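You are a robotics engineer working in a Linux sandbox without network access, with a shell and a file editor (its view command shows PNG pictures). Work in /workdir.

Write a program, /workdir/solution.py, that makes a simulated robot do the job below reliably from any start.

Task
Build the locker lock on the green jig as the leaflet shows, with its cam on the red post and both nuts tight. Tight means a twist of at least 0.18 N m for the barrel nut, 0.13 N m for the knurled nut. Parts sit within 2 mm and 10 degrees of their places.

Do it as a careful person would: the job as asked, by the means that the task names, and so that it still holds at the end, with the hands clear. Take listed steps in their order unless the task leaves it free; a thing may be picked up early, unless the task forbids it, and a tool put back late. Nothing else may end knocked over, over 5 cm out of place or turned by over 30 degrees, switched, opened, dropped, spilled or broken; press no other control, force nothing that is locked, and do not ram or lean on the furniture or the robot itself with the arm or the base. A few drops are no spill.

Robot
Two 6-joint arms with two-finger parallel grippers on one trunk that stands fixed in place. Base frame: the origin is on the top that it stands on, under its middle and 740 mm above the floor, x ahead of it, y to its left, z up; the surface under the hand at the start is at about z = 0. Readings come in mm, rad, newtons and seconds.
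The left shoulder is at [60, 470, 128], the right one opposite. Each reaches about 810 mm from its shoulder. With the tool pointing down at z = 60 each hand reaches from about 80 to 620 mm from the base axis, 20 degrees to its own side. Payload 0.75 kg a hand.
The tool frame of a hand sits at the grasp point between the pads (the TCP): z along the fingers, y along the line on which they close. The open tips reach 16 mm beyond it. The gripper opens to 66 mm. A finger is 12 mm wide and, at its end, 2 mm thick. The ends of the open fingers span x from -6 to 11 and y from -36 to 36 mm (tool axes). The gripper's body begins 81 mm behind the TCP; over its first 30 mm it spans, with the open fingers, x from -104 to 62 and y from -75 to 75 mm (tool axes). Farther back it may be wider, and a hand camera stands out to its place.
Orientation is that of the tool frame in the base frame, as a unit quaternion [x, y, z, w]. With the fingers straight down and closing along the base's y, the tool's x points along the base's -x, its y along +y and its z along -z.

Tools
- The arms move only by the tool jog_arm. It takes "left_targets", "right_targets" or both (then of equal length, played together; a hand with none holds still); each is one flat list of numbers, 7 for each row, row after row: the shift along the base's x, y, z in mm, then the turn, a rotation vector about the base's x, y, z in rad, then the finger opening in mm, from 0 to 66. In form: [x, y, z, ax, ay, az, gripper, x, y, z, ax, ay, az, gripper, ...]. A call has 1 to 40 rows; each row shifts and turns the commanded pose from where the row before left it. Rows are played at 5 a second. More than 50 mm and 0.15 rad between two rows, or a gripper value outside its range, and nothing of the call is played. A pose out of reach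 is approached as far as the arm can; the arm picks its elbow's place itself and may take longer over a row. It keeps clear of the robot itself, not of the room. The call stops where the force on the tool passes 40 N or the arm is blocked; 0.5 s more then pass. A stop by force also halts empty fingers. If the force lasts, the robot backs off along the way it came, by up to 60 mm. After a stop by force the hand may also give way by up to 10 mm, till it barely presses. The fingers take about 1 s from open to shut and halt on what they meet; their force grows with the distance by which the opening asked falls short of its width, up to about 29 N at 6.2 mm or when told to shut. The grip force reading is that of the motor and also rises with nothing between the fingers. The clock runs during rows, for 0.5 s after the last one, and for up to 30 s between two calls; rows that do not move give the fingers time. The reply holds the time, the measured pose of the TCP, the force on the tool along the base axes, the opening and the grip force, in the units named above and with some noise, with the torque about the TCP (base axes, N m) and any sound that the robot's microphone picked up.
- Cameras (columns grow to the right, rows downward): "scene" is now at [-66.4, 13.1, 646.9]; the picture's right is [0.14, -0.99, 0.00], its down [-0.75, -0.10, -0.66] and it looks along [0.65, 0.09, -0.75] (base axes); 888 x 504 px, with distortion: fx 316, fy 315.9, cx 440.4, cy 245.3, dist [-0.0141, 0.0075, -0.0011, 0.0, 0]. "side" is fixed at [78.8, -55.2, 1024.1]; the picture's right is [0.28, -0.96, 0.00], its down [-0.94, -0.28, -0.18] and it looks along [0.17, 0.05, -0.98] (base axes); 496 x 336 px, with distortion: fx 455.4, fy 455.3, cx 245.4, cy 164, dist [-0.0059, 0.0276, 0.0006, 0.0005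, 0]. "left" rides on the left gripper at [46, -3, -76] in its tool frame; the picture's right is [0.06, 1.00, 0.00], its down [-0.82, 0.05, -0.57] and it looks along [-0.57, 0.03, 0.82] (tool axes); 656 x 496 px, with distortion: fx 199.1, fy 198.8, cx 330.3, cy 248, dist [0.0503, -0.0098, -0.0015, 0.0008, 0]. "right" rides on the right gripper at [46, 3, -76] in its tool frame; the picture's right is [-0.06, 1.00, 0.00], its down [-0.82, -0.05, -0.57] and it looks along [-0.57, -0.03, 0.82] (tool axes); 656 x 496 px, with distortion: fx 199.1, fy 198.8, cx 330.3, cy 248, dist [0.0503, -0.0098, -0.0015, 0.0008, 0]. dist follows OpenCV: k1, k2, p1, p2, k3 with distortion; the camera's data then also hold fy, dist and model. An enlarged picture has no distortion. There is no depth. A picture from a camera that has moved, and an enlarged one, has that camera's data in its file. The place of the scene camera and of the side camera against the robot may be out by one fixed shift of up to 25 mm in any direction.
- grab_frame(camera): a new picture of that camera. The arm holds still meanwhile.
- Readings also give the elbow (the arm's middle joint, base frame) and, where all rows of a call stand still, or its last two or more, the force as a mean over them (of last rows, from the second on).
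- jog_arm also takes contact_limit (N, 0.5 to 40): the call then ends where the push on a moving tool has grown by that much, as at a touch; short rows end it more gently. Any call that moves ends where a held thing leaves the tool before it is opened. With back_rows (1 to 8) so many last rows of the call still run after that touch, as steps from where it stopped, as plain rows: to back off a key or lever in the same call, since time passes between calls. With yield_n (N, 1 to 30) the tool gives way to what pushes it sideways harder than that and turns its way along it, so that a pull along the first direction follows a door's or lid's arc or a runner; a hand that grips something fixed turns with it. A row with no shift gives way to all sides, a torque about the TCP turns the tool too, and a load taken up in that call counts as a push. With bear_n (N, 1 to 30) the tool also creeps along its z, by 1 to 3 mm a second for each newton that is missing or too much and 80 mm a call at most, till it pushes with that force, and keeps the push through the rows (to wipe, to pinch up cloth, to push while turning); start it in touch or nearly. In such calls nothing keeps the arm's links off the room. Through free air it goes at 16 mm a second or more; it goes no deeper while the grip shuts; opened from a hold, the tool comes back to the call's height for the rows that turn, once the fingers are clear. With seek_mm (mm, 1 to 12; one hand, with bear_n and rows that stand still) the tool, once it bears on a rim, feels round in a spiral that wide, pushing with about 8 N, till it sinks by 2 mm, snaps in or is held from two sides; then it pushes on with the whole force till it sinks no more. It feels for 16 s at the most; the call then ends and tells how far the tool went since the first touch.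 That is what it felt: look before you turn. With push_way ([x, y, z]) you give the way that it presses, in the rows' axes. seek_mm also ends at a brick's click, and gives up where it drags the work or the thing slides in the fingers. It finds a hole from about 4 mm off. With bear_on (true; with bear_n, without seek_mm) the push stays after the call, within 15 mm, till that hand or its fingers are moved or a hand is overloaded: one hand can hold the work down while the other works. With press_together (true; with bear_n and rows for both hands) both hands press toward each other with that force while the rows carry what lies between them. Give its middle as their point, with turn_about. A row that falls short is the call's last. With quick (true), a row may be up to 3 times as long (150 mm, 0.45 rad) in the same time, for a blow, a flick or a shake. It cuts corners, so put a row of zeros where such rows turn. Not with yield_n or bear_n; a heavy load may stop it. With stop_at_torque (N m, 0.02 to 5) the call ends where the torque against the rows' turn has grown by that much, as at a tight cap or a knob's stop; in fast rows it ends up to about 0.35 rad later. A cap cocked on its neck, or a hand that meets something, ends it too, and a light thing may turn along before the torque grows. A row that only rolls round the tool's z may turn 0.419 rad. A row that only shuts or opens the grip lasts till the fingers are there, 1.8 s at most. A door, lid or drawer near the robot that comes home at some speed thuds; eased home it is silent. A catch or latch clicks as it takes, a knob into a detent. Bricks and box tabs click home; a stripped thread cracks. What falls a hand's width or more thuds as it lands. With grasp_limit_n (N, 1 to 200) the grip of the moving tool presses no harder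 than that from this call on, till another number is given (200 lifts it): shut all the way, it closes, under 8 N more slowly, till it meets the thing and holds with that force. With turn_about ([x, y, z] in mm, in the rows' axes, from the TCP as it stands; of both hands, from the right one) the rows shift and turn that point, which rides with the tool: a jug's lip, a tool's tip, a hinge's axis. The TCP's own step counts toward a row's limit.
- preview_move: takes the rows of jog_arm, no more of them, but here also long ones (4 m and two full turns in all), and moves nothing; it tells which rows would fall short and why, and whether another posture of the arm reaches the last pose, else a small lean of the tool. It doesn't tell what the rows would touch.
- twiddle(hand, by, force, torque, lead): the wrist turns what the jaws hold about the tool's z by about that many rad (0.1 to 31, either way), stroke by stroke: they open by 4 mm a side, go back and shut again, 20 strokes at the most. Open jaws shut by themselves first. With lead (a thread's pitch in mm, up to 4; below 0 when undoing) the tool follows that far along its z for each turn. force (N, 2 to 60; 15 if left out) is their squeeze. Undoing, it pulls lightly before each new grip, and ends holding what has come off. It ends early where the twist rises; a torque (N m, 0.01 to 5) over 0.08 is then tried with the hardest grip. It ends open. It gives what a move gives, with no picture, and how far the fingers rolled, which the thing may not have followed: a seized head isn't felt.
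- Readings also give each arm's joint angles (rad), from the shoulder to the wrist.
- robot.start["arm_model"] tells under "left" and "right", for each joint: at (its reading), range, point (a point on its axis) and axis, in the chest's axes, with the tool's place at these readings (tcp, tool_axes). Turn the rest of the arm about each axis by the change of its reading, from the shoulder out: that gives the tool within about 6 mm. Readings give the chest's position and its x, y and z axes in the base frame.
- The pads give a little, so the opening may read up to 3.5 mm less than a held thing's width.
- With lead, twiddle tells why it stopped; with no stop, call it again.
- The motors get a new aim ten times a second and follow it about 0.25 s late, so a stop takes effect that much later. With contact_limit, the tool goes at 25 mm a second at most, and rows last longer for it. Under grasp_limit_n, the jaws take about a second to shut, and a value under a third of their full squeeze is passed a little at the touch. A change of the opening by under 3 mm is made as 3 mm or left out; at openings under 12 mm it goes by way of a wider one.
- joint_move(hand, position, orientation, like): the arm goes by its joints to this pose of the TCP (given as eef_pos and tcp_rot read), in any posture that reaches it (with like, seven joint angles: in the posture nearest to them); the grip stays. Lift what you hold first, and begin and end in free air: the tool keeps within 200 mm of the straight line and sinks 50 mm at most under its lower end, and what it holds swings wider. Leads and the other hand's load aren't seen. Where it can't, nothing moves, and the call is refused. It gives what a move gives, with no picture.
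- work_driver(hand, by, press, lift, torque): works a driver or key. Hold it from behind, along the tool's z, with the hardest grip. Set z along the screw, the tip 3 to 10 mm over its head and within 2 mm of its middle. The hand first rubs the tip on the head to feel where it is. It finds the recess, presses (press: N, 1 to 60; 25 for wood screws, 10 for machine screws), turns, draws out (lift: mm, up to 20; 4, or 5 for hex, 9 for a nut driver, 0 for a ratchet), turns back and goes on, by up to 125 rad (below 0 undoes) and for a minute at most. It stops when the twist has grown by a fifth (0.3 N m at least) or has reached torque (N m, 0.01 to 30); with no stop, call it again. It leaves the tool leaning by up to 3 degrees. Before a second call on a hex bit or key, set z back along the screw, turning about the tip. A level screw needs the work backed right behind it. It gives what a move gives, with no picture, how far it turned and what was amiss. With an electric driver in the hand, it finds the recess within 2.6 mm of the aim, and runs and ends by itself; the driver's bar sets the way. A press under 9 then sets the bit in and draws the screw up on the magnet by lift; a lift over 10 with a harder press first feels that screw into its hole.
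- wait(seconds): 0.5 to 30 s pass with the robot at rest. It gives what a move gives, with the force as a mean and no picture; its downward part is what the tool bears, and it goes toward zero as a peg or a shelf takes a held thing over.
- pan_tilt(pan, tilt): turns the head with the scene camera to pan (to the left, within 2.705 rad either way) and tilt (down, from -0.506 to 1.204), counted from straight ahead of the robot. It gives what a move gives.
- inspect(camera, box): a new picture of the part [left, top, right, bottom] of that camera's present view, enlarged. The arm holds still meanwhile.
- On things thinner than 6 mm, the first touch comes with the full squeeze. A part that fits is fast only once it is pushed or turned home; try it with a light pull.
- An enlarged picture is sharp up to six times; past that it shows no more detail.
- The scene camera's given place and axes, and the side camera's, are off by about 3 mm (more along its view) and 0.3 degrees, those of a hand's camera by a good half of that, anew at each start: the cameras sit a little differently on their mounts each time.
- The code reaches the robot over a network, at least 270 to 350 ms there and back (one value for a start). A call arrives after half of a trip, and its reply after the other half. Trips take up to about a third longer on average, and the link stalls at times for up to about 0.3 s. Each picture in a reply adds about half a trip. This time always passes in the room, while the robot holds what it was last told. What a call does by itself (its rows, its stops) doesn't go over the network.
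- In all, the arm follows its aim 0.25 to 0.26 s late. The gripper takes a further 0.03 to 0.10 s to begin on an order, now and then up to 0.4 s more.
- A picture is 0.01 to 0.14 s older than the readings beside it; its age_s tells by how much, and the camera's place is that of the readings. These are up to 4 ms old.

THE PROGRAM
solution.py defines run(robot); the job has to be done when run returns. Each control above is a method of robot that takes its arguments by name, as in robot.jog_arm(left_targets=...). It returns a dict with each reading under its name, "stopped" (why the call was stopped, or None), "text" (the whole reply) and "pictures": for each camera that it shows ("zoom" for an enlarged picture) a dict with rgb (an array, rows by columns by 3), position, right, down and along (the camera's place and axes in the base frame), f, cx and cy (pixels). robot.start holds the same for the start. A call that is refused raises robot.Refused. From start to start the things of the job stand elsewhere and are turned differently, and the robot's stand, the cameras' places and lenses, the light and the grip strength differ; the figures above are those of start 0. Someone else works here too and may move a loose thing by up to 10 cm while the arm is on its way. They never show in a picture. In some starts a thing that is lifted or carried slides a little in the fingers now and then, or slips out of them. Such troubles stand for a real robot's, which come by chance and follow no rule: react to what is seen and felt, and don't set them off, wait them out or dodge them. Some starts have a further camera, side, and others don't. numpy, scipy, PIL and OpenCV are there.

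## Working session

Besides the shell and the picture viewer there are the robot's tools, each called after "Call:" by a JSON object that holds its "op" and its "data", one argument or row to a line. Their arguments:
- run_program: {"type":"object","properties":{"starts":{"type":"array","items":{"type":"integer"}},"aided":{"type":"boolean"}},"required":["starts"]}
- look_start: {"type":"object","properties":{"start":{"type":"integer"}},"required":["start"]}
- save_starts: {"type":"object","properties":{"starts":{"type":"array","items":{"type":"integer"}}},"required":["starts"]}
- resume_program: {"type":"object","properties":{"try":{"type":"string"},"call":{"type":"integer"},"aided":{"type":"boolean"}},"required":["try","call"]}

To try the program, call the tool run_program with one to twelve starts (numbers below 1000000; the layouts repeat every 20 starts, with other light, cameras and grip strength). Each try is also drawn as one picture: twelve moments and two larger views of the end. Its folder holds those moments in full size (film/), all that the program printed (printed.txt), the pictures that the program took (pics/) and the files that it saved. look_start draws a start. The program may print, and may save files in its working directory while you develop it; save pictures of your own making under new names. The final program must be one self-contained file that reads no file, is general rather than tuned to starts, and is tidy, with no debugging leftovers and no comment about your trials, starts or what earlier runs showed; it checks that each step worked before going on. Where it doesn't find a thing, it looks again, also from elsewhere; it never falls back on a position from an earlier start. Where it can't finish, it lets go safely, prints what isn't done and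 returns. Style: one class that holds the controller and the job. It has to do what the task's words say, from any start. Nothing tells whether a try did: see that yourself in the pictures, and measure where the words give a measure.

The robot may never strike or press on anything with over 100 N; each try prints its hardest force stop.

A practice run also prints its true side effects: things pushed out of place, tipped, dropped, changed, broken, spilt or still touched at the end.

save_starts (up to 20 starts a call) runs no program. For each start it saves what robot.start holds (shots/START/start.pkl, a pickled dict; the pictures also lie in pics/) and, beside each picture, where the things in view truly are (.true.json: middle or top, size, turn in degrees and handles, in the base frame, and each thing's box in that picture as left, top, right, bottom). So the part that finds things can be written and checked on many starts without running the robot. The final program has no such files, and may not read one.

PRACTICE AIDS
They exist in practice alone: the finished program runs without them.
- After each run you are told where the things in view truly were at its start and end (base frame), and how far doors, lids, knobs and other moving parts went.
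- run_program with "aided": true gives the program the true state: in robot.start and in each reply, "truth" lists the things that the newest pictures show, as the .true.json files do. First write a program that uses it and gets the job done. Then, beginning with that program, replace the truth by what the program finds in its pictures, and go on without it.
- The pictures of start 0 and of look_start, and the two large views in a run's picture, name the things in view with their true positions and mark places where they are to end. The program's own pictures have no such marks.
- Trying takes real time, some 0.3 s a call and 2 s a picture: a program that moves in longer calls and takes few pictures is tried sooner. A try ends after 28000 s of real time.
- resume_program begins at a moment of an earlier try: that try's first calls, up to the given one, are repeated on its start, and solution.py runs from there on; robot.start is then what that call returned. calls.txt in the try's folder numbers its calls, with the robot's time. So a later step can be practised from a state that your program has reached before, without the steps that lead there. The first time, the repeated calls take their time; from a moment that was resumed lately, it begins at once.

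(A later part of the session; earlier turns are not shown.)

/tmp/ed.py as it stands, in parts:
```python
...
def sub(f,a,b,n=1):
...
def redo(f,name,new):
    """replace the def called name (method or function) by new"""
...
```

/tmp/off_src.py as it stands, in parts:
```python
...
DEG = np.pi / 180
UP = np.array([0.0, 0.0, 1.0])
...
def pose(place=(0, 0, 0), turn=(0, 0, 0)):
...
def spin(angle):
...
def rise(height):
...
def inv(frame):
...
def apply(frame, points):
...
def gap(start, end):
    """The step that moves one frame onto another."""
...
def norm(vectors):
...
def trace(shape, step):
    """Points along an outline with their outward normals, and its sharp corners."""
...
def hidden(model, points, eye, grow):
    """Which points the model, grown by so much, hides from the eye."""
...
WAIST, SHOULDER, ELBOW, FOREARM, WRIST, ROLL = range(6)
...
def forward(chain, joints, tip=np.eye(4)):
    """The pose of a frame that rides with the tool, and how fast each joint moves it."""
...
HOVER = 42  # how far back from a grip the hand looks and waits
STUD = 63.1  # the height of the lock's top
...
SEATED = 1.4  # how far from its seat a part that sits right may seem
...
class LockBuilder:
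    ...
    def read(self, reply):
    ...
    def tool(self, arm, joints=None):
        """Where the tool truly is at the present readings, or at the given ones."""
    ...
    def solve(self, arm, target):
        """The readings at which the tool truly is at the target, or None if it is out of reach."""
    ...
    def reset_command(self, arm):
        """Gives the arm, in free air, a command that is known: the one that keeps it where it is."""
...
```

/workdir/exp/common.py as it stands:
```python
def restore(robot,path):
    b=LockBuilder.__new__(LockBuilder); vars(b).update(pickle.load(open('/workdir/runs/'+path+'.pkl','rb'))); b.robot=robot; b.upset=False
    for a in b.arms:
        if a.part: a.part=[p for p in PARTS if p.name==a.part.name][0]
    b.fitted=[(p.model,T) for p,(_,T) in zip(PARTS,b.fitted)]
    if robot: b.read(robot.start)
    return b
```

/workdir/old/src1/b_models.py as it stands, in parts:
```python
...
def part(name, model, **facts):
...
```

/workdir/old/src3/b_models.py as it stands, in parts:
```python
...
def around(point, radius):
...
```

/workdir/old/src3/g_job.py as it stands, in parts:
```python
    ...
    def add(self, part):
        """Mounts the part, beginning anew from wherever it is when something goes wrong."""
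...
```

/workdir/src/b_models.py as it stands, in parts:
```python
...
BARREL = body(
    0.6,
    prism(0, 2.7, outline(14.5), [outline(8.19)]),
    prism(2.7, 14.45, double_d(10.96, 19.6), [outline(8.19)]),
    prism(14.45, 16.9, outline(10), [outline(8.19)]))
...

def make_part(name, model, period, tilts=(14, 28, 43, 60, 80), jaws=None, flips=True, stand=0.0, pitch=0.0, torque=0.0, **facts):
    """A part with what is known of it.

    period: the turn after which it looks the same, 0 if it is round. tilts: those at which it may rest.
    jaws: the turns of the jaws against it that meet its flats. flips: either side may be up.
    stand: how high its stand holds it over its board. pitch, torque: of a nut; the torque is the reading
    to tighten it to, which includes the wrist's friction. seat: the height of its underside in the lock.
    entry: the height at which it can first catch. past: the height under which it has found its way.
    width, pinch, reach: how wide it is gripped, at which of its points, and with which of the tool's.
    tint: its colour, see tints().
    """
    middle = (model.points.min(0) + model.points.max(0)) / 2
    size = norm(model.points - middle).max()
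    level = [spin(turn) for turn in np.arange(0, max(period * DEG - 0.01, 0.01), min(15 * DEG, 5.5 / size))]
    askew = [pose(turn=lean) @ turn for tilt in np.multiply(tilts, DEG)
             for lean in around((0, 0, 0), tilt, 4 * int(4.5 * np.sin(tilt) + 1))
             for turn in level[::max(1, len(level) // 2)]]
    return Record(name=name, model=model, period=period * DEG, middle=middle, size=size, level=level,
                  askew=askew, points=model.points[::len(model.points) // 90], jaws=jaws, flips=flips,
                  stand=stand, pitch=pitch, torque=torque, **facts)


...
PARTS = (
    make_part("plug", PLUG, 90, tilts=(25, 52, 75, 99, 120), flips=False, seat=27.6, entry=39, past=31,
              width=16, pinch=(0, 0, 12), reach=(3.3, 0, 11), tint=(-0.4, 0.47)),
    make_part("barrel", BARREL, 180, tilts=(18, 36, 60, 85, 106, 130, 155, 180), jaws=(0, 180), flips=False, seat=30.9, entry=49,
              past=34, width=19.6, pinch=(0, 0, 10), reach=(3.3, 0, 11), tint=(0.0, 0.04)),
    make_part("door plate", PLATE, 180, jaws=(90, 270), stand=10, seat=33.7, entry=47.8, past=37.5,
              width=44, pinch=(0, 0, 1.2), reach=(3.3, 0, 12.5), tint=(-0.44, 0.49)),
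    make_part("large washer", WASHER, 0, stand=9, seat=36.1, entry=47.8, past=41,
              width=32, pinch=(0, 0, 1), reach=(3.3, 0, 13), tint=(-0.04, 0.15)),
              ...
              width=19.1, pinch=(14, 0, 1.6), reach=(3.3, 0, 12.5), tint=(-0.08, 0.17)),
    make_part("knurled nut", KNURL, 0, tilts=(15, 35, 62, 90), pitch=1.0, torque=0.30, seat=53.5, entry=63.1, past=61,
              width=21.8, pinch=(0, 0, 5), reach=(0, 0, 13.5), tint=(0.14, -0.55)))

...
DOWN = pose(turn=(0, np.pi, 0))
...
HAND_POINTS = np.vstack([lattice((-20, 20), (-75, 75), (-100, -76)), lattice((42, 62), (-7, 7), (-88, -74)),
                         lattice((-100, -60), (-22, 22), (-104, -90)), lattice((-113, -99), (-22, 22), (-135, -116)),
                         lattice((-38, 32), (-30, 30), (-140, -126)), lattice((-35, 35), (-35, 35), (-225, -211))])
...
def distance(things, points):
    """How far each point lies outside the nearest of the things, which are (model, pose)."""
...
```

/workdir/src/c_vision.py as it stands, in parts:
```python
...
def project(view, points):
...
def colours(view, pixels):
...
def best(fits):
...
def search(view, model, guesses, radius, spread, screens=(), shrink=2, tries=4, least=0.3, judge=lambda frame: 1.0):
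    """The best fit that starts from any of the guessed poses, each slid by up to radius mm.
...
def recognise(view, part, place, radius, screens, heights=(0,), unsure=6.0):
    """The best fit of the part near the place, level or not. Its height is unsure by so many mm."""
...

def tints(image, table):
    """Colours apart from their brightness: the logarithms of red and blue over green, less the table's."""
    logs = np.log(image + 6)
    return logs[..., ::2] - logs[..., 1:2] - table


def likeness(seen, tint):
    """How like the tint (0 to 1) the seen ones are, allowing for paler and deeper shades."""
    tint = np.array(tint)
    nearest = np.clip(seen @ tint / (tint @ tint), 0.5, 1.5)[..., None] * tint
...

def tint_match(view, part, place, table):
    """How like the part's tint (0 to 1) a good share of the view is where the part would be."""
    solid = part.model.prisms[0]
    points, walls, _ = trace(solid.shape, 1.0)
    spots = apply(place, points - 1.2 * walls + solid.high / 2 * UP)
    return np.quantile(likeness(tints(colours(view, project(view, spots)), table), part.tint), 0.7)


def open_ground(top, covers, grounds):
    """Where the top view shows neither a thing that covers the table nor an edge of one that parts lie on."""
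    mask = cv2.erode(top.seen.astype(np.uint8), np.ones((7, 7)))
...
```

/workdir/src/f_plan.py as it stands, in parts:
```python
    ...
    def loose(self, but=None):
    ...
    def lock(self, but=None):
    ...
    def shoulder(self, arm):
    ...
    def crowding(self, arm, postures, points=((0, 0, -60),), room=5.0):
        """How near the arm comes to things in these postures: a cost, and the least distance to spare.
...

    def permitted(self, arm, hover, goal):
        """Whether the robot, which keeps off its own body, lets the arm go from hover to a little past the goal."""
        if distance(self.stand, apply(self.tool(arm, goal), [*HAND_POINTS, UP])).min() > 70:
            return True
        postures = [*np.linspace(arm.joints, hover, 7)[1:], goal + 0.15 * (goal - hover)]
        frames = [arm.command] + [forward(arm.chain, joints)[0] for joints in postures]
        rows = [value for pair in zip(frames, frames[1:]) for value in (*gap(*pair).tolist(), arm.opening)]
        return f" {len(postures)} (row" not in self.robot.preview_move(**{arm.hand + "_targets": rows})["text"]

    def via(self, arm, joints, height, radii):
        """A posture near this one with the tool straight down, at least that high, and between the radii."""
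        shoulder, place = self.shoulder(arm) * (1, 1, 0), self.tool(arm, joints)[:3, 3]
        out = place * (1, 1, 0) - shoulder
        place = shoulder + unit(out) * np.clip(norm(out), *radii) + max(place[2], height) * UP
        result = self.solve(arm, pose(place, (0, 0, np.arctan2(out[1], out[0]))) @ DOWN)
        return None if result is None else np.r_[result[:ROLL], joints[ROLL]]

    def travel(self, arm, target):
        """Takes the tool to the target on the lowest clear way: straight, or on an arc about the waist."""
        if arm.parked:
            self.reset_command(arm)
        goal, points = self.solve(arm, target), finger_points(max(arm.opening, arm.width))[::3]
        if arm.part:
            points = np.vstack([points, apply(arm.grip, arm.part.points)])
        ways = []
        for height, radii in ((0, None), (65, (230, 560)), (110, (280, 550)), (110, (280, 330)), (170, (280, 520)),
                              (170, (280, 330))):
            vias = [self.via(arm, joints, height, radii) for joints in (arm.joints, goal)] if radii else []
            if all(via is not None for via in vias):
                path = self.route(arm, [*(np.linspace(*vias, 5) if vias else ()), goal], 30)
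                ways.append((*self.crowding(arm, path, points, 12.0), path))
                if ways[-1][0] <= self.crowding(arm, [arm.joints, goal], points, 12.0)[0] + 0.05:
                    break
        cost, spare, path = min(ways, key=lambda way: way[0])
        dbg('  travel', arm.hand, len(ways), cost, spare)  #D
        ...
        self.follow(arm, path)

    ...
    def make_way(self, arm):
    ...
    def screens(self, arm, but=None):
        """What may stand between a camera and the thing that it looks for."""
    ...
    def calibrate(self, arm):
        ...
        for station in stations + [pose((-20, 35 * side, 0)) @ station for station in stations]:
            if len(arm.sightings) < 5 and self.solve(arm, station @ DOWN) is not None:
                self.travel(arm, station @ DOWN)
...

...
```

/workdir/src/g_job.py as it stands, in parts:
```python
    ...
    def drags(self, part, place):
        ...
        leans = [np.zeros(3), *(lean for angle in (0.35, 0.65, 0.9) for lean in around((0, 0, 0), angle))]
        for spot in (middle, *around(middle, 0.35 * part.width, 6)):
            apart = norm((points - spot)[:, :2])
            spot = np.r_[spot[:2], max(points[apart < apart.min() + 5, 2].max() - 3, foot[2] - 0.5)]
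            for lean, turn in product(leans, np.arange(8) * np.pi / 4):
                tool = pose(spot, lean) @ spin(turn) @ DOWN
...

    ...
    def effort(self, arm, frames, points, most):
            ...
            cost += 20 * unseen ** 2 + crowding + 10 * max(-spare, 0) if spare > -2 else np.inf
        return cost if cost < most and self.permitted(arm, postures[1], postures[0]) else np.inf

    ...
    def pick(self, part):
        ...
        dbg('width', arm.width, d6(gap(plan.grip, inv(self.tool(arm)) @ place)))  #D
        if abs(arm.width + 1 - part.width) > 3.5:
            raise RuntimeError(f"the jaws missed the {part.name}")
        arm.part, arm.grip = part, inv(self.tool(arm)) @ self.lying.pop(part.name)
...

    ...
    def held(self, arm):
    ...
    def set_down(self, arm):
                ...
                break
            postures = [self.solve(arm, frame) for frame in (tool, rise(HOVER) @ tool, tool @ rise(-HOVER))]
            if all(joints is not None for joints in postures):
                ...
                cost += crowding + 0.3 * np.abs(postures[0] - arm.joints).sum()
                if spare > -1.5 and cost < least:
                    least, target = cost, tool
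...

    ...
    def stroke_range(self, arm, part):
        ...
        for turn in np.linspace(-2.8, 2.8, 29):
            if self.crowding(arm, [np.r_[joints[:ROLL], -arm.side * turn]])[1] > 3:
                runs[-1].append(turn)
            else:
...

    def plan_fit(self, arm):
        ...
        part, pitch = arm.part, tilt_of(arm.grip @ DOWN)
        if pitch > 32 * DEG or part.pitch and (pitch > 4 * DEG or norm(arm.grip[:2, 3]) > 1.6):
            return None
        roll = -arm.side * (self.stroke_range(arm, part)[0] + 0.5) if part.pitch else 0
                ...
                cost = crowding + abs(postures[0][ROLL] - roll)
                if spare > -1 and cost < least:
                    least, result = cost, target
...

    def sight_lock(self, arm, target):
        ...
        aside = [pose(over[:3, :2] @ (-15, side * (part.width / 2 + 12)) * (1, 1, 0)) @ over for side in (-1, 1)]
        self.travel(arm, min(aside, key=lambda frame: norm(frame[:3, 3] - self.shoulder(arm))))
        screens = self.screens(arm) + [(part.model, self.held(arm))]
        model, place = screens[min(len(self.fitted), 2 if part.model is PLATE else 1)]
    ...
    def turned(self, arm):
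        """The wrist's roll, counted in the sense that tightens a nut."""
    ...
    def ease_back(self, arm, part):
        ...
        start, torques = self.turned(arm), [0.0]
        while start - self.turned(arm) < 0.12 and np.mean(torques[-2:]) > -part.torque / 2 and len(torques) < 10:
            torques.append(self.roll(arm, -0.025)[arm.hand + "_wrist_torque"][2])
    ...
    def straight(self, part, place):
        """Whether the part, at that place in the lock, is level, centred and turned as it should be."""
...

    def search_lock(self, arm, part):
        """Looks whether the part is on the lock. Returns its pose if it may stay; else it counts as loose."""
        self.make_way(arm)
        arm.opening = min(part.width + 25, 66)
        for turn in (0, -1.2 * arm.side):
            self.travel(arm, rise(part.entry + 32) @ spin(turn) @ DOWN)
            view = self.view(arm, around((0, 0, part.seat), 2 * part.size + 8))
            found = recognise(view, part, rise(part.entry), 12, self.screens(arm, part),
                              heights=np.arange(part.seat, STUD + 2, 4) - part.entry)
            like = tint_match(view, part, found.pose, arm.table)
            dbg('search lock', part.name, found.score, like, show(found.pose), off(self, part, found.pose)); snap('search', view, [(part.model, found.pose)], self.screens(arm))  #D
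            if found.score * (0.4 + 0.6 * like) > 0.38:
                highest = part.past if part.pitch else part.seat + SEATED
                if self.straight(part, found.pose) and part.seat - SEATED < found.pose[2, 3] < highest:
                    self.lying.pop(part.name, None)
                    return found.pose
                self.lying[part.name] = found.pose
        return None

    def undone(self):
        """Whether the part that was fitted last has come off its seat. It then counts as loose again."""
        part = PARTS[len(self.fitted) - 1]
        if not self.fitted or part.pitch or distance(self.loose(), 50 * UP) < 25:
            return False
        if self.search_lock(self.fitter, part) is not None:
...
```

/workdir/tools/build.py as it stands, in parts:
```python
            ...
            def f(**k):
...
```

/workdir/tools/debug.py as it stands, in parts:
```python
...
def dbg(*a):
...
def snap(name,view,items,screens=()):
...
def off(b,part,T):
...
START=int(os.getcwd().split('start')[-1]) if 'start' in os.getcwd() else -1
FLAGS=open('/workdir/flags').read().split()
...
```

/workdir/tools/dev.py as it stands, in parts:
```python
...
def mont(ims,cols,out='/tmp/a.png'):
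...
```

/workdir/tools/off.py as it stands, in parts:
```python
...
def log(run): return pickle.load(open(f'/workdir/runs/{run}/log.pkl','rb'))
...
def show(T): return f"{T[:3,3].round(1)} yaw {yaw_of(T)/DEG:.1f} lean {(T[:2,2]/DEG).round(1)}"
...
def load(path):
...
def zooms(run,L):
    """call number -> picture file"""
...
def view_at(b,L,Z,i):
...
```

View /tmp/m.jpg

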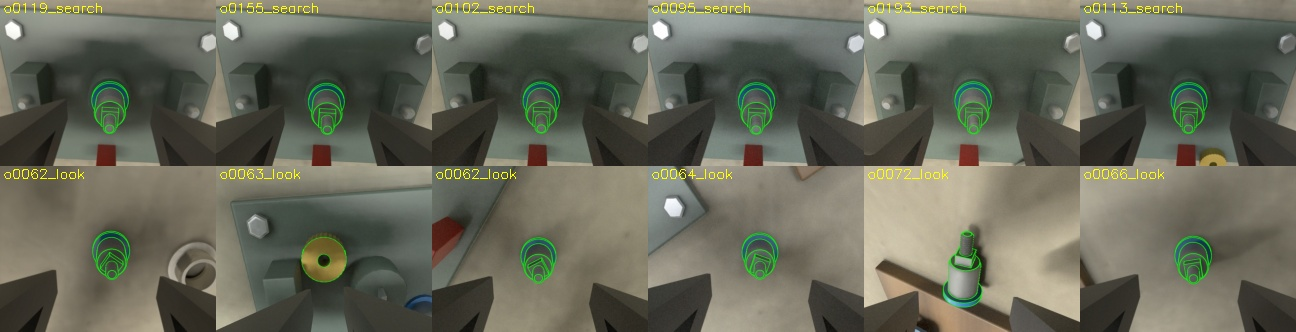

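```bash
cd /workdir && cat > /tmp/e.py <<'EOF'
exec(open('/workdir/tools/ed.py').read())
redo('c_vision.py','tint_match','''
def tint_match(view, part, place, table):
    """How like the part's tint (0 to 1) a good share of the view is where the rim of its first prism would be."""
    solid, *rest = part.model.prisms
    points, walls, _ = trace(solid.shape, 1.0)
    spots = points - 1.2 * walls + solid.high / 2 * UP
    seen = ~hidden(Record(prisms=rest), spots, apply(inv(place), view.frame[:3, 3]), 0)
    like = likeness(tints(colours(view, project(view, apply(place, spots))), table), part.tint)
    return np.quantile(np.r_[like[seen], 0], 0.7)
''')
# play
sub('b_models.py','def make_part(name, model, period, tilts=(14, 28, 43, 60, 80), jaws=None, flips=True, stand=0.0, pitch=0.0, torque=0.0, **facts):',
 'def make_part(name, model, period, tilts=(14, 28, 43, 60, 80), **facts):')
sub('b_models.py','''    to tighten it to, which includes the wrist's friction. seat: the height of its underside in the lock.
''','''    to tighten it to, which includes the wrist's friction. play: how far a nut drags its thread round in
    the jig before it gets tight, if that can be turned back. seat: the height of its underside in the lock.
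''')
sub('b_models.py','''    return Record(name=name, model=model, period=period * DEG, middle=middle, size=size, level=level,
                  askew=askew, points=model.points[::len(model.points) // 90], jaws=jaws, flips=flips,
                  stand=stand, pitch=pitch, torque=torque, **facts)''','''    facts = dict(jaws=None, flips=True, stand=0.0, pitch=0.0, play=0.0) | facts
    return Record(name=name, model=model, period=period * DEG, middle=middle, size=size, level=level,
                  askew=askew, points=model.points[::len(model.points) // 90], **facts)''')
sub('b_models.py','pitch=1.0, torque=0.30, seat=53.5, entry=63.1, past=61,\n              width','pitch=1.0, torque=0.30, play=0.09, seat=53.5,\n              entry=63.1, past=61, width')
sub('b_models.py','entry=47.8, past=41,','entry=47.8, past=44,')
sub('g_job.py','''        while start - self.turned(arm) < 0.12 and np.mean(torques[-2:]) > -part.torque / 2 and len(torques) < 10:''',
'''        while start - self.turned(arm) < part.play and np.mean(torques[-2:]) > -part.torque / 2 and len(torques) < 9:''')
# width
sub('g_job.py','        if abs(arm.width + 1 - part.width) > 3.5:\n','        if not part.width - 4.5 < arm.width < np.ptp(apply(plan.grip, part.points)[:, 1]) + 2.5:\n')
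sub('g_job.py','''        if pitch > 32 * DEG or part.pitch and (pitch > 4 * DEG or norm(arm.grip[:2, 3]) > 1.6):
''','''        centred = pitch < 4 * DEG and norm(arm.grip[:2, 3]) < 1.6
        if pitch > 32 * DEG or arm.width > part.width + 2 or part.pitch and not centred:
''')
# drag
sub('g_job.py','''        for spot in (middle, *around(middle, 0.35 * part.width, 6)):
            apart = norm((points - spot)[:, :2])
            spot = np.r_[spot[:2], max(points[apart < apart.min() + 5, 2].max() - 3, foot[2] - 0.5)]
''','''        if part.model is BARREL and abs(place[2, 2]) > 0.6:
            middle = apply(place, (0, 0, part.model.height * (place[2, 2] > 0)))
        for spot in (middle, *around(middle, 0.35 * part.width, 6)):
            apart = norm((points - spot)[:, :2])
            top = points[apart < apart.min() + 5, 2].max()
            spot = np.r_[spot[:2], max(top - 3 - 6 * (apart.min() > 5), foot[2] - 0.5)]
''')
# set_down
sub('g_job.py','for frame in (tool, rise(HOVER) @ tool, tool @ rise(-HOVER))]','for frame in (rise(2.5) @ tool, rise(HOVER) @ tool, tool @ rise(-HOVER))]')
sub('g_job.py','if spare > -1.5 and cost < least:','if spare > 0 and cost < least and self.permitted(arm, postures):')
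# permitted
redo('f_plan.py','permitted','''
    def permitted(self, arm, postures):
        """Whether the robot, which keeps well off its own body, lets the arm take these postures."""
        hands = np.array([apply(self.tool(arm, joints), [*HAND_POINTS, UP]) for joints in postures])
        if distance(self.stand, hands).min() > 70:
            return True
        lead = np.linspace(arm.joints, postures[0], 7)[1:-1]
        postures = [*lead, *postures[::len(postures) // 30 + 1]]
        frames = [arm.command] + [forward(arm.chain, joints)[0] for joints in postures]
        rows = [value for pair in zip(frames, frames[1:]) for value in (*gap(*pair).tolist(), arm.opening)]
        text = self.robot.preview_move(**{arm.hand + "_targets": rows})["text"]
        if 'short' in text: dbg('PREVIEW', len(postures), text[:200])  #D
        return not any(f" {row} (row" in text for row in range(len(lead) + 1, len(frames)))
''')
sub('g_job.py','''        return cost if cost < most and self.permitted(arm, postures[1], postures[0]) else np.inf''',
'''        deeper = postures[0] + 0.15 * (postures[0] - postures[1])
        return cost if cost < most and self.permitted(arm, [postures[1], deeper]) else np.inf''')
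sub('f_plan.py','''                ways.append((*self.crowding(arm, path, points, 12.0), path))
''','''                cost, spare = self.crowding(arm, path, points, 12.0)
                ways.append((cost + 30 * (not self.permitted(arm, path)), spare, path))
''')
sub('g_job.py','''            if self.crowding(arm, [np.r_[joints[:ROLL], -arm.side * turn]])[1] > 3:
''','''            postures = [np.r_[joints[:ROLL], -arm.side * turn]]
            if self.crowding(arm, postures)[1] > 3 and self.permitted(arm, postures):
''')
sub('g_job.py','if spare > -1 and cost < least:','if spare > -1 and cost < least and self.permitted(arm, postures):')
sub('g_job.py','''        self.travel(arm, min(aside, key=lambda frame: norm(frame[:3, 3] - self.shoulder(arm))))
''','''        aside.sort(key=lambda frame: norm(frame[:3, 3] - self.shoulder(arm)))
        self.travel(arm, next((frame for frame in aside if self.reachable(arm, frame)), over))
''')
sub('f_plan.py','''    def via(self''','''    def reachable(self, arm, target):
        joints = self.solve(arm, target)
        return joints is not None and self.permitted(arm, [joints])

    def via(self''')
sub('f_plan.py','self.solve(arm, station @ DOWN) is not None:','self.reachable(arm, station @ DOWN):')
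redo('g_job.py','search_lock','''
    def search_lock(self, arm, part):
        """Looks whether the part is on the lock. Returns its pose if it may stay; else it counts as loose."""
        self.make_way(arm)
        self.lying.pop(part.name, None)
        arm.opening, fits = min(part.width + 25, 66), [Record(score=0.0)]
        stations = (rise(part.entry + 32) @ spin(turn * arm.side) @ DOWN for turn in (0, -1.2, -2.2, 0.9))
        for station in stations:
            if len(fits) < 3 and best(fits).score < 0.62 and self.reachable(arm, station):
                self.travel(arm, station)
                view = self.view(arm, around((0, 0, part.seat), 2 * part.size + 8))
                found = recognise(view, part, rise(part.entry), 12, self.screens(arm, part),
                                  heights=np.arange(part.seat, STUD + 2, 5) - part.entry)
                like = tint_match(view, part, found.pose, arm.table)
                dbg('search lock', part.name, found.score, like, show(found.pose), off(self, part, found.pose)); snap('search', view, [(part.model, found.pose)], self.screens(arm))  #D
                fits.append(Record(pose=found.pose, score=found.score * (0.25 + 0.75 * like)))
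        found = best(fits)
        if found.score > 0.42:
            highest = part.past if part.pitch else part.seat + SEATED
            if self.straight(part, found.pose) and part.seat - SEATED < found.pose[2, 3] < highest:
                return found.pose
            self.lying[part.name] = found.pose
        return None
''')
EOF
python /tmp/e.py && python tools/build.py && cat > /tmp/t2.py <<'EOF'
exec(open('/workdir/tools/off.py').read())
import time,re
for run in sys.argv[1:]:
    L=log(run); Z=zooms(run,L); lines=open(f'/workdir/runs/{run}/debug.txt').readlines()
    for i,l in enumerate(lines):
        m=re.match(r'\[(\d+)\] search lock (.*?) ([\d.]+) ([\d.]+)',l)
        if not m or int(m[1]) not in Z: continue
        nx=next((re.search(r'DUMP (\S+)',x)[1] for x in lines[i:] if 'DUMP' in x),None)
        if not nx: continue
        b=restore(None,run+'/'+nx); part=[p for p in PARTS if p.name==m[2]][0]; b.lying.pop(part.name,None)
        v,arm=view_at(b,L,Z,int(m[1])); t=time.time()
        r=recognise(v,part,rise(part.entry),12,b.screens(arm,part),np.arange(part.seat,STUD+2,5)-part.entry); like=tint_match(v,part,r.pose,arm.table)
        print(part.name.replace(' ','_'),'NEG' if 'WRONG' in l else 'pos',round(r.score*(.25+.75*like),2),'|',m[3],m[4],'->',round(r.score,2),round(like,2),show(r.pose),round(time.time()-t,1),flush=True)
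EOF
export OMP_NUM_THREADS=1 OPENBLAS_NUM_THREADS=1; (python /tmp/t2.py 024_start0 024_start9 > /tmp/a.txt &  python /tmp/t2.py 024_start6 024_start11 > /tmp/b.txt; wait); cat /tmp/a.txt /tmp/b.txt | sort | awk '{k=$1" "$2; a[k]=a[k]" "$3"("$8","$9")"} END{for(k in a) print k,a[k]}' | sort
```

```text
1827 lines
END: KeyboardInterrupt: smoke ok
barrel NEG  0.06(0.22,0.02) 0.06(0.2,0.04) 0.06(0.22,0.02) 0.08(0.25,0.08) 0.08(0.25,0.08) 0.08(0.31,0.01) 0.09(0.28,0.1) 0.09(0.28,0.08)
barrel pos  0.63(0.67,0.93) 0.66(0.67,0.98) 0.68(0.69,0.97) 0.7(0.71,0.98)
barrel_nut NEG  0.07(0.28,0.0) 0.08(0.31,0.0) 0.08(0.31,0.0) 0.09(0.34,0.0) 0.09(0.36,0.0) 0.09(0.37,0.0) 0.09(0.38,0.0) 0.09(0.37,0.0)
barrel_nut pos  0.77(0.79,0.97) 0.77(0.79,0.97) 0.79(0.82,0.95) 0.8(0.8,0.99)
cam NEG  0.08(0.31,0.0) 0.09(0.38,0.0) 0.09(0.36,0.0) 0.11(0.46,0.0) 0.11(0.42,0.0) 0.11(0.45,0.0) 0.12(0.48,0.0) 0.14(0.55,0.0)
cam pos  0.73(0.73,0.99) 0.74(0.74,1.0) 0.74(0.74,0.99) 0.75(0.76,0.99)
door_plate NEG  0.11(0.27,0.2) 0.12(0.36,0.1) 0.13(0.3,0.24) 0.14(0.33,0.21) 0.15(0.36,0.22) 0.15(0.35,0.22) 0.15(0.36,0.22) 0.17(0.44,0.18)
door_plate pos  0.6(0.6,0.99) 0.61(0.61,0.99) 0.64(0.64,0.99) 0.68(0.69,1.0)
drive_washer NEG  0.17(0.59,0.05) 0.17(0.63,0.03) 0.17(0.56,0.08) 0.17(0.65,0.02) 0.17(0.58,0.05) 0.18(0.58,0.09) 0.18(0.61,0.06) 0.22(0.6,0.14)
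drive_washer pos  0.68(0.8,0.8) 0.72(0.77,0.92) 0.73(0.79,0.91) 0.75(0.81,0.91)
knurled_nut NEG  0.1(0.39,0.0) 0.11(0.41,0.04) 0.11(0.44,0.01) 0.13(0.53,0.0) 0.13(0.5,0.01) 0.14(0.45,0.09) 0.14(0.54,0.01) 0.17(0.48,0.14)
large_washer NEG  0.07(0.27,0.0) 0.07(0.27,0.0) 0.07(0.27,0.0) 0.08(0.33,0.0) 0.09(0.37,0.0) 0.1(0.38,0.0) 0.1(0.38,0.0) 0.23(0.27,0.8)
large_washer pos  0.59(0.68,0.83) 0.61(0.68,0.86) 0.62(0.65,0.95) 0.65(0.72,0.86)
plug pos  0.16(0.58,0.04) 0.17(0.63,0.02) 0.18(0.64,0.03) 0.18(0.69,0.01) 0.54(0.64,0.79) 0.56(0.65,0.81)
```

```bash
cd /workdir && cat > /tmp/t3.py <<'EOF'
exec(open('/workdir/tools/off.py').read())
import re
ims=[]
for run in ['024_start%d'%s for s in (0,1,6,8,9,10,11)]:
    L=log(run); Z=zooms(run,L); lines=open(f'/workdir/runs/{run}/debug.txt').readlines()
    for i,l in enumerate(lines):
        m=re.match(r'\[(\d+)\] (search lock|look) plug ([\d.]+) .*?\[([^]]*)\] yaw (\S+) lean \[([^]]*)\]',l)
        if not m or int(m[1]) not in Z: continue
        if norm(np.array(m[6].split(),float))>3: continue
        b=restore(None,run+'/barrel'); part=PARTS[0]
        v,arm=view_at(b,L,Z,int(m[1])); place=pose(np.array(m[4].split(),float),(0,0,float(m[5])*DEG))
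        solid,*rest=part.model.prisms; points,walls,_=trace(solid.shape,1.0); spots=points-1.2*walls+1.5*UP
        seen=~hidden(Record(prisms=rest),spots,apply(inv(place),v.frame[:3,3]),0)
        c=colours(v,project(v,apply(place,spots)))[seen]; t=tints(c,arm.table)
        print(run[9:],m[2],seen.sum(),len(seen),np.median(c,0),np.median(t,0),arm.table,round(tint_match(v,part,place,arm.table),2))
        p=project(v,apply(place,(0,0,10))).astype(int); ims.append(cv2.resize((255*(v.image[p[1]-80:p[1]+80,p[0]-80:p[0]+80,::-1]/255)**.7).astype(np.uint8),None,fx=1.3,fy=1.3))
mont(ims[:6],6,'/tmp/m.jpg')
EOF
python /tmp/t3.py
```

```text
0 look 39 64 [24.78 37.11 54.7 ] [-0.43  0.55] [ 0.08 -0.2 ] 0.86
0 search lock 39 64 [10.72 35.04 63.11] [-1.09  0.73] [ 0.08 -0.2 ] 0.03
1 look 39 64 [ 8.93 33.77 58.39] [-0.81  0.67] [ 0.05 -0.2 ] 0.94
1 search lock 40 64 [ 9.92 33.34 61.26] [-1.04  0.71] [ 0.05 -0.2 ] 0.0
1 search lock 40 64 [22.55 52.11 86.98] [-0.75  0.66] [ 0.05 -0.2 ] 0.78
6 look 40 64 [25.94 48.28 76.35] [-0.58  0.62] [ 0.05 -0.2 ] 0.97
6 search lock 39 64 [11.01 38.8  66.88] [-0.98  0.68] [ 0.05 -0.2 ] 0.04
6 search lock 39 64 [ 28.5   61.96 100.88] [-0.7   0.65] [ 0.05 -0.2 ] 0.79
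8 look 39 64 [32.33 57.1  95.19] [-0.58  0.61] [ 0.04 -0.12] 0.98
8 search lock 39 64 [12.63 40.43 74.82] [-1.01  0.67] [ 0.04 -0.12] 0.06
8 search lock 40 64 [ 34.51  68.67 119.12] [-0.63  0.63] [ 0.04 -0.12] 0.8
9 look 40 64 [22.01 56.69 94.29] [-0.74  0.64] [ 0.07 -0.19] 0.5
9 search lock 40 64 [18.05 54.6  94.45] [-1.    0.69] [ 0.07 -0.19] 0.02
9 search lock 40 64 [ 40.52  81.73 131.28] [-0.67  0.63] [ 0.07 -0.19] 0.81
10 look 39 64 [23.64 47.52 82.66] [-0.61  0.62] [ 0.04 -0.14] 0.93
10 search lock 39 64 [10.42 37.71 71.38] [-1.04  0.7 ] [ 0.04 -0.14] 0.0
10 search lock 39 64 [21.33 50.96 90.41] [-0.77  0.66] [ 0.04 -0.14] 0.8
11 look 39 64 [15.38 46.4  83.23] [-0.77  0.64] [ 0.01 -0.14] 0.49
11 search lock 39 64 [11.39 42.32 79.97] [-1.1  0.7] [ 0.01 -0.14] 0.01
```

View /tmp/m.jpg

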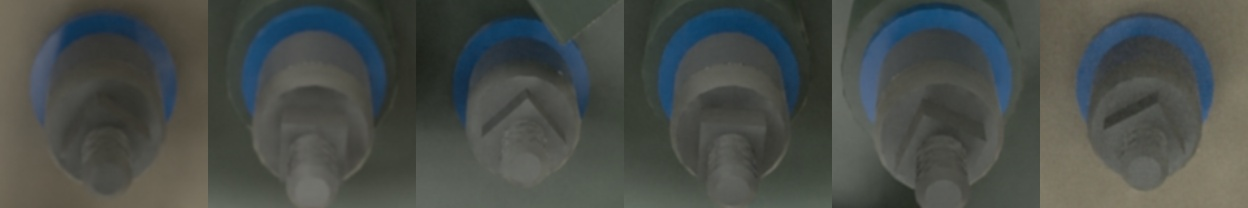

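```bash
cd /workdir && cat > /tmp/e.py <<'EOF'
exec(open('/workdir/tools/ed.py').read())
redo('c_vision.py','tints','''
def tints(image, table):
    """Colours apart from their brightness: the logarithms of red and blue over green, less the table's.

    The lack of red in a deep blue counts only so far, as it changes with the glare.
    """
    logs = np.log(image + 6)
    return np.maximum(logs[..., ::2] - logs[..., 1:2] - table, (-0.6, -np.inf))
''')
sub('g_job.py','best(fits).score < 0.62 and','best(fits).score < 0.58 and')
sub('g_job.py','        if found.score > 0.42:\n            highest','        if found.score > 0.38:\n            highest')
EOF
python /tmp/e.py; python /tmp/t3.py | awk '{printf "%s ",$NF}'; cat > exp/stress.py <<'EOF'
# drops parts on purpose at random moments, to exercise the recovery (development only)
class Stress(LockBuilder):
    rng=np.random.default_rng(START+int(time.time()))
    left=None; done=set()
    chance=float(next((f[5:] for f in FLAGS if f.startswith('drop=')),0.6))
    def way_out(self,arm):
        Stress.left=None
        if arm.part.name not in Stress.done:
            Stress.done.add(arm.part.name)
            if Stress.rng.random()<Stress.chance: Stress.left=int(Stress.rng.integers(5,30))
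        return super().way_out(arm)
    def sink(self,*a,**k):
        Stress.left=None
        return super().sink(*a,**k)
    def jog(self,arm,steps,**o):
        if arm.part and Stress.left is not None:
            if Stress.left<len(steps):
                k=Stress.left; Stress.left=None
                st=list(steps[:k+2])+[np.zeros(6)]*max(0,k+2-len(steps))
                rows=[v for i,s in enumerate(st) for v in (*s.tolist(),0 if i<k-1 else min(arm.width+5,66))]
                self.read(self.robot.jog_arm(**{arm.hand+'_targets':rows}))
                dbg('STRESS DROP',arm.part.name,show(self.held(arm)))
                self.read(self.robot.jog_arm(**{arm.hand+'_targets':[0.]*7*6}))
                self.reset_command(arm)
                raise RuntimeError('STRESS '+arm.part.name)
            Stress.left-=len(steps)
        return super().jog(arm,steps,**o)
def job(robot):
    _n[0]=-14
    Stress(robot).run()
EOF
echo "drop=0.6" > flags; python tools/build.py exp/stress.py; grep -h -A3 "left the tool" runs/024_start{2,7,9}/debug.txt | cut -c1-150; python - <<'EOF'
import pickle
for r,i in (('024_start2',170),('024_start7',360),('024_start9',97)):
    L=pickle.load(open(f'/workdir/runs/{r}/log.pkl','rb'))
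    print([ (L[j][2].get('left_grip_width'),L[j][2].get('right_grip_width')) for j in (i-3,i,i+1)])
EOF
```

```text
0.98 0.98 0.99 1.0 0.99 0.97 0.99 0.99 0.98 0.99 0.96 0.97 1.0 0.98 0.96 1.0 0.99 0.97 1.0 1859 lines
[170] SAID stopped in row 4 (left hand): the held thing left the tool; the commanded pose is now the measured one
[170] TROUBLE the left arm did not get there: stopped in row 4 (left hand): the held thing left the tool; the commanded pose is now the measured one
[170] DUMP t170 clock 293.10
[172]   glide 6 [-0.21  0.26 -2.2   0.16  0.04 -0.05] [-0. -1.  4.  0.  0.  0.]
[173]   travel left 1 0.00 20.90
--
[360] SAID stopped in row 6 (right hand): the held thing left the tool; the commanded pose is now the measured one
[360] TROUBLE the right arm did not get there: stopped in row 6 (right hand): the held thing left the tool; the commanded pose is now the measured one
[360] DUMP t360 clock 619.20
[362]   glide 6 [-0.21 -1.1   1.25  0.08 -0.22  0.03] [-0. -1.  3.  1.  1. -1.]
[363]   travel right 1 0.00 29.74
--
[97] SAID stopped in row 11 (left hand): the held thing left the tool; the commanded pose is now the measured one
[97] TROUBLE the left arm did not get there: stopped in row 11 (left hand): the held thing left the tool; the commanded pose is now the measured one
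[97] DUMP t97 clock 151.00
[99]   glide 6 [-0.79  0.47  0.22  0.33  0.09  0.3 ] [ 4.  4.  4.  5. -1. -4.]
[100]   travel left 1 0.00 43.02
[(None, None), (0.0, 66.0), (0.0, 66.0)]
[(57.0, 32.9), (57.0, 0.0), (57.0, 0.0)]
[(15.0, 66.0), (0.0, 66.0), (0.0, 66.0)]
```

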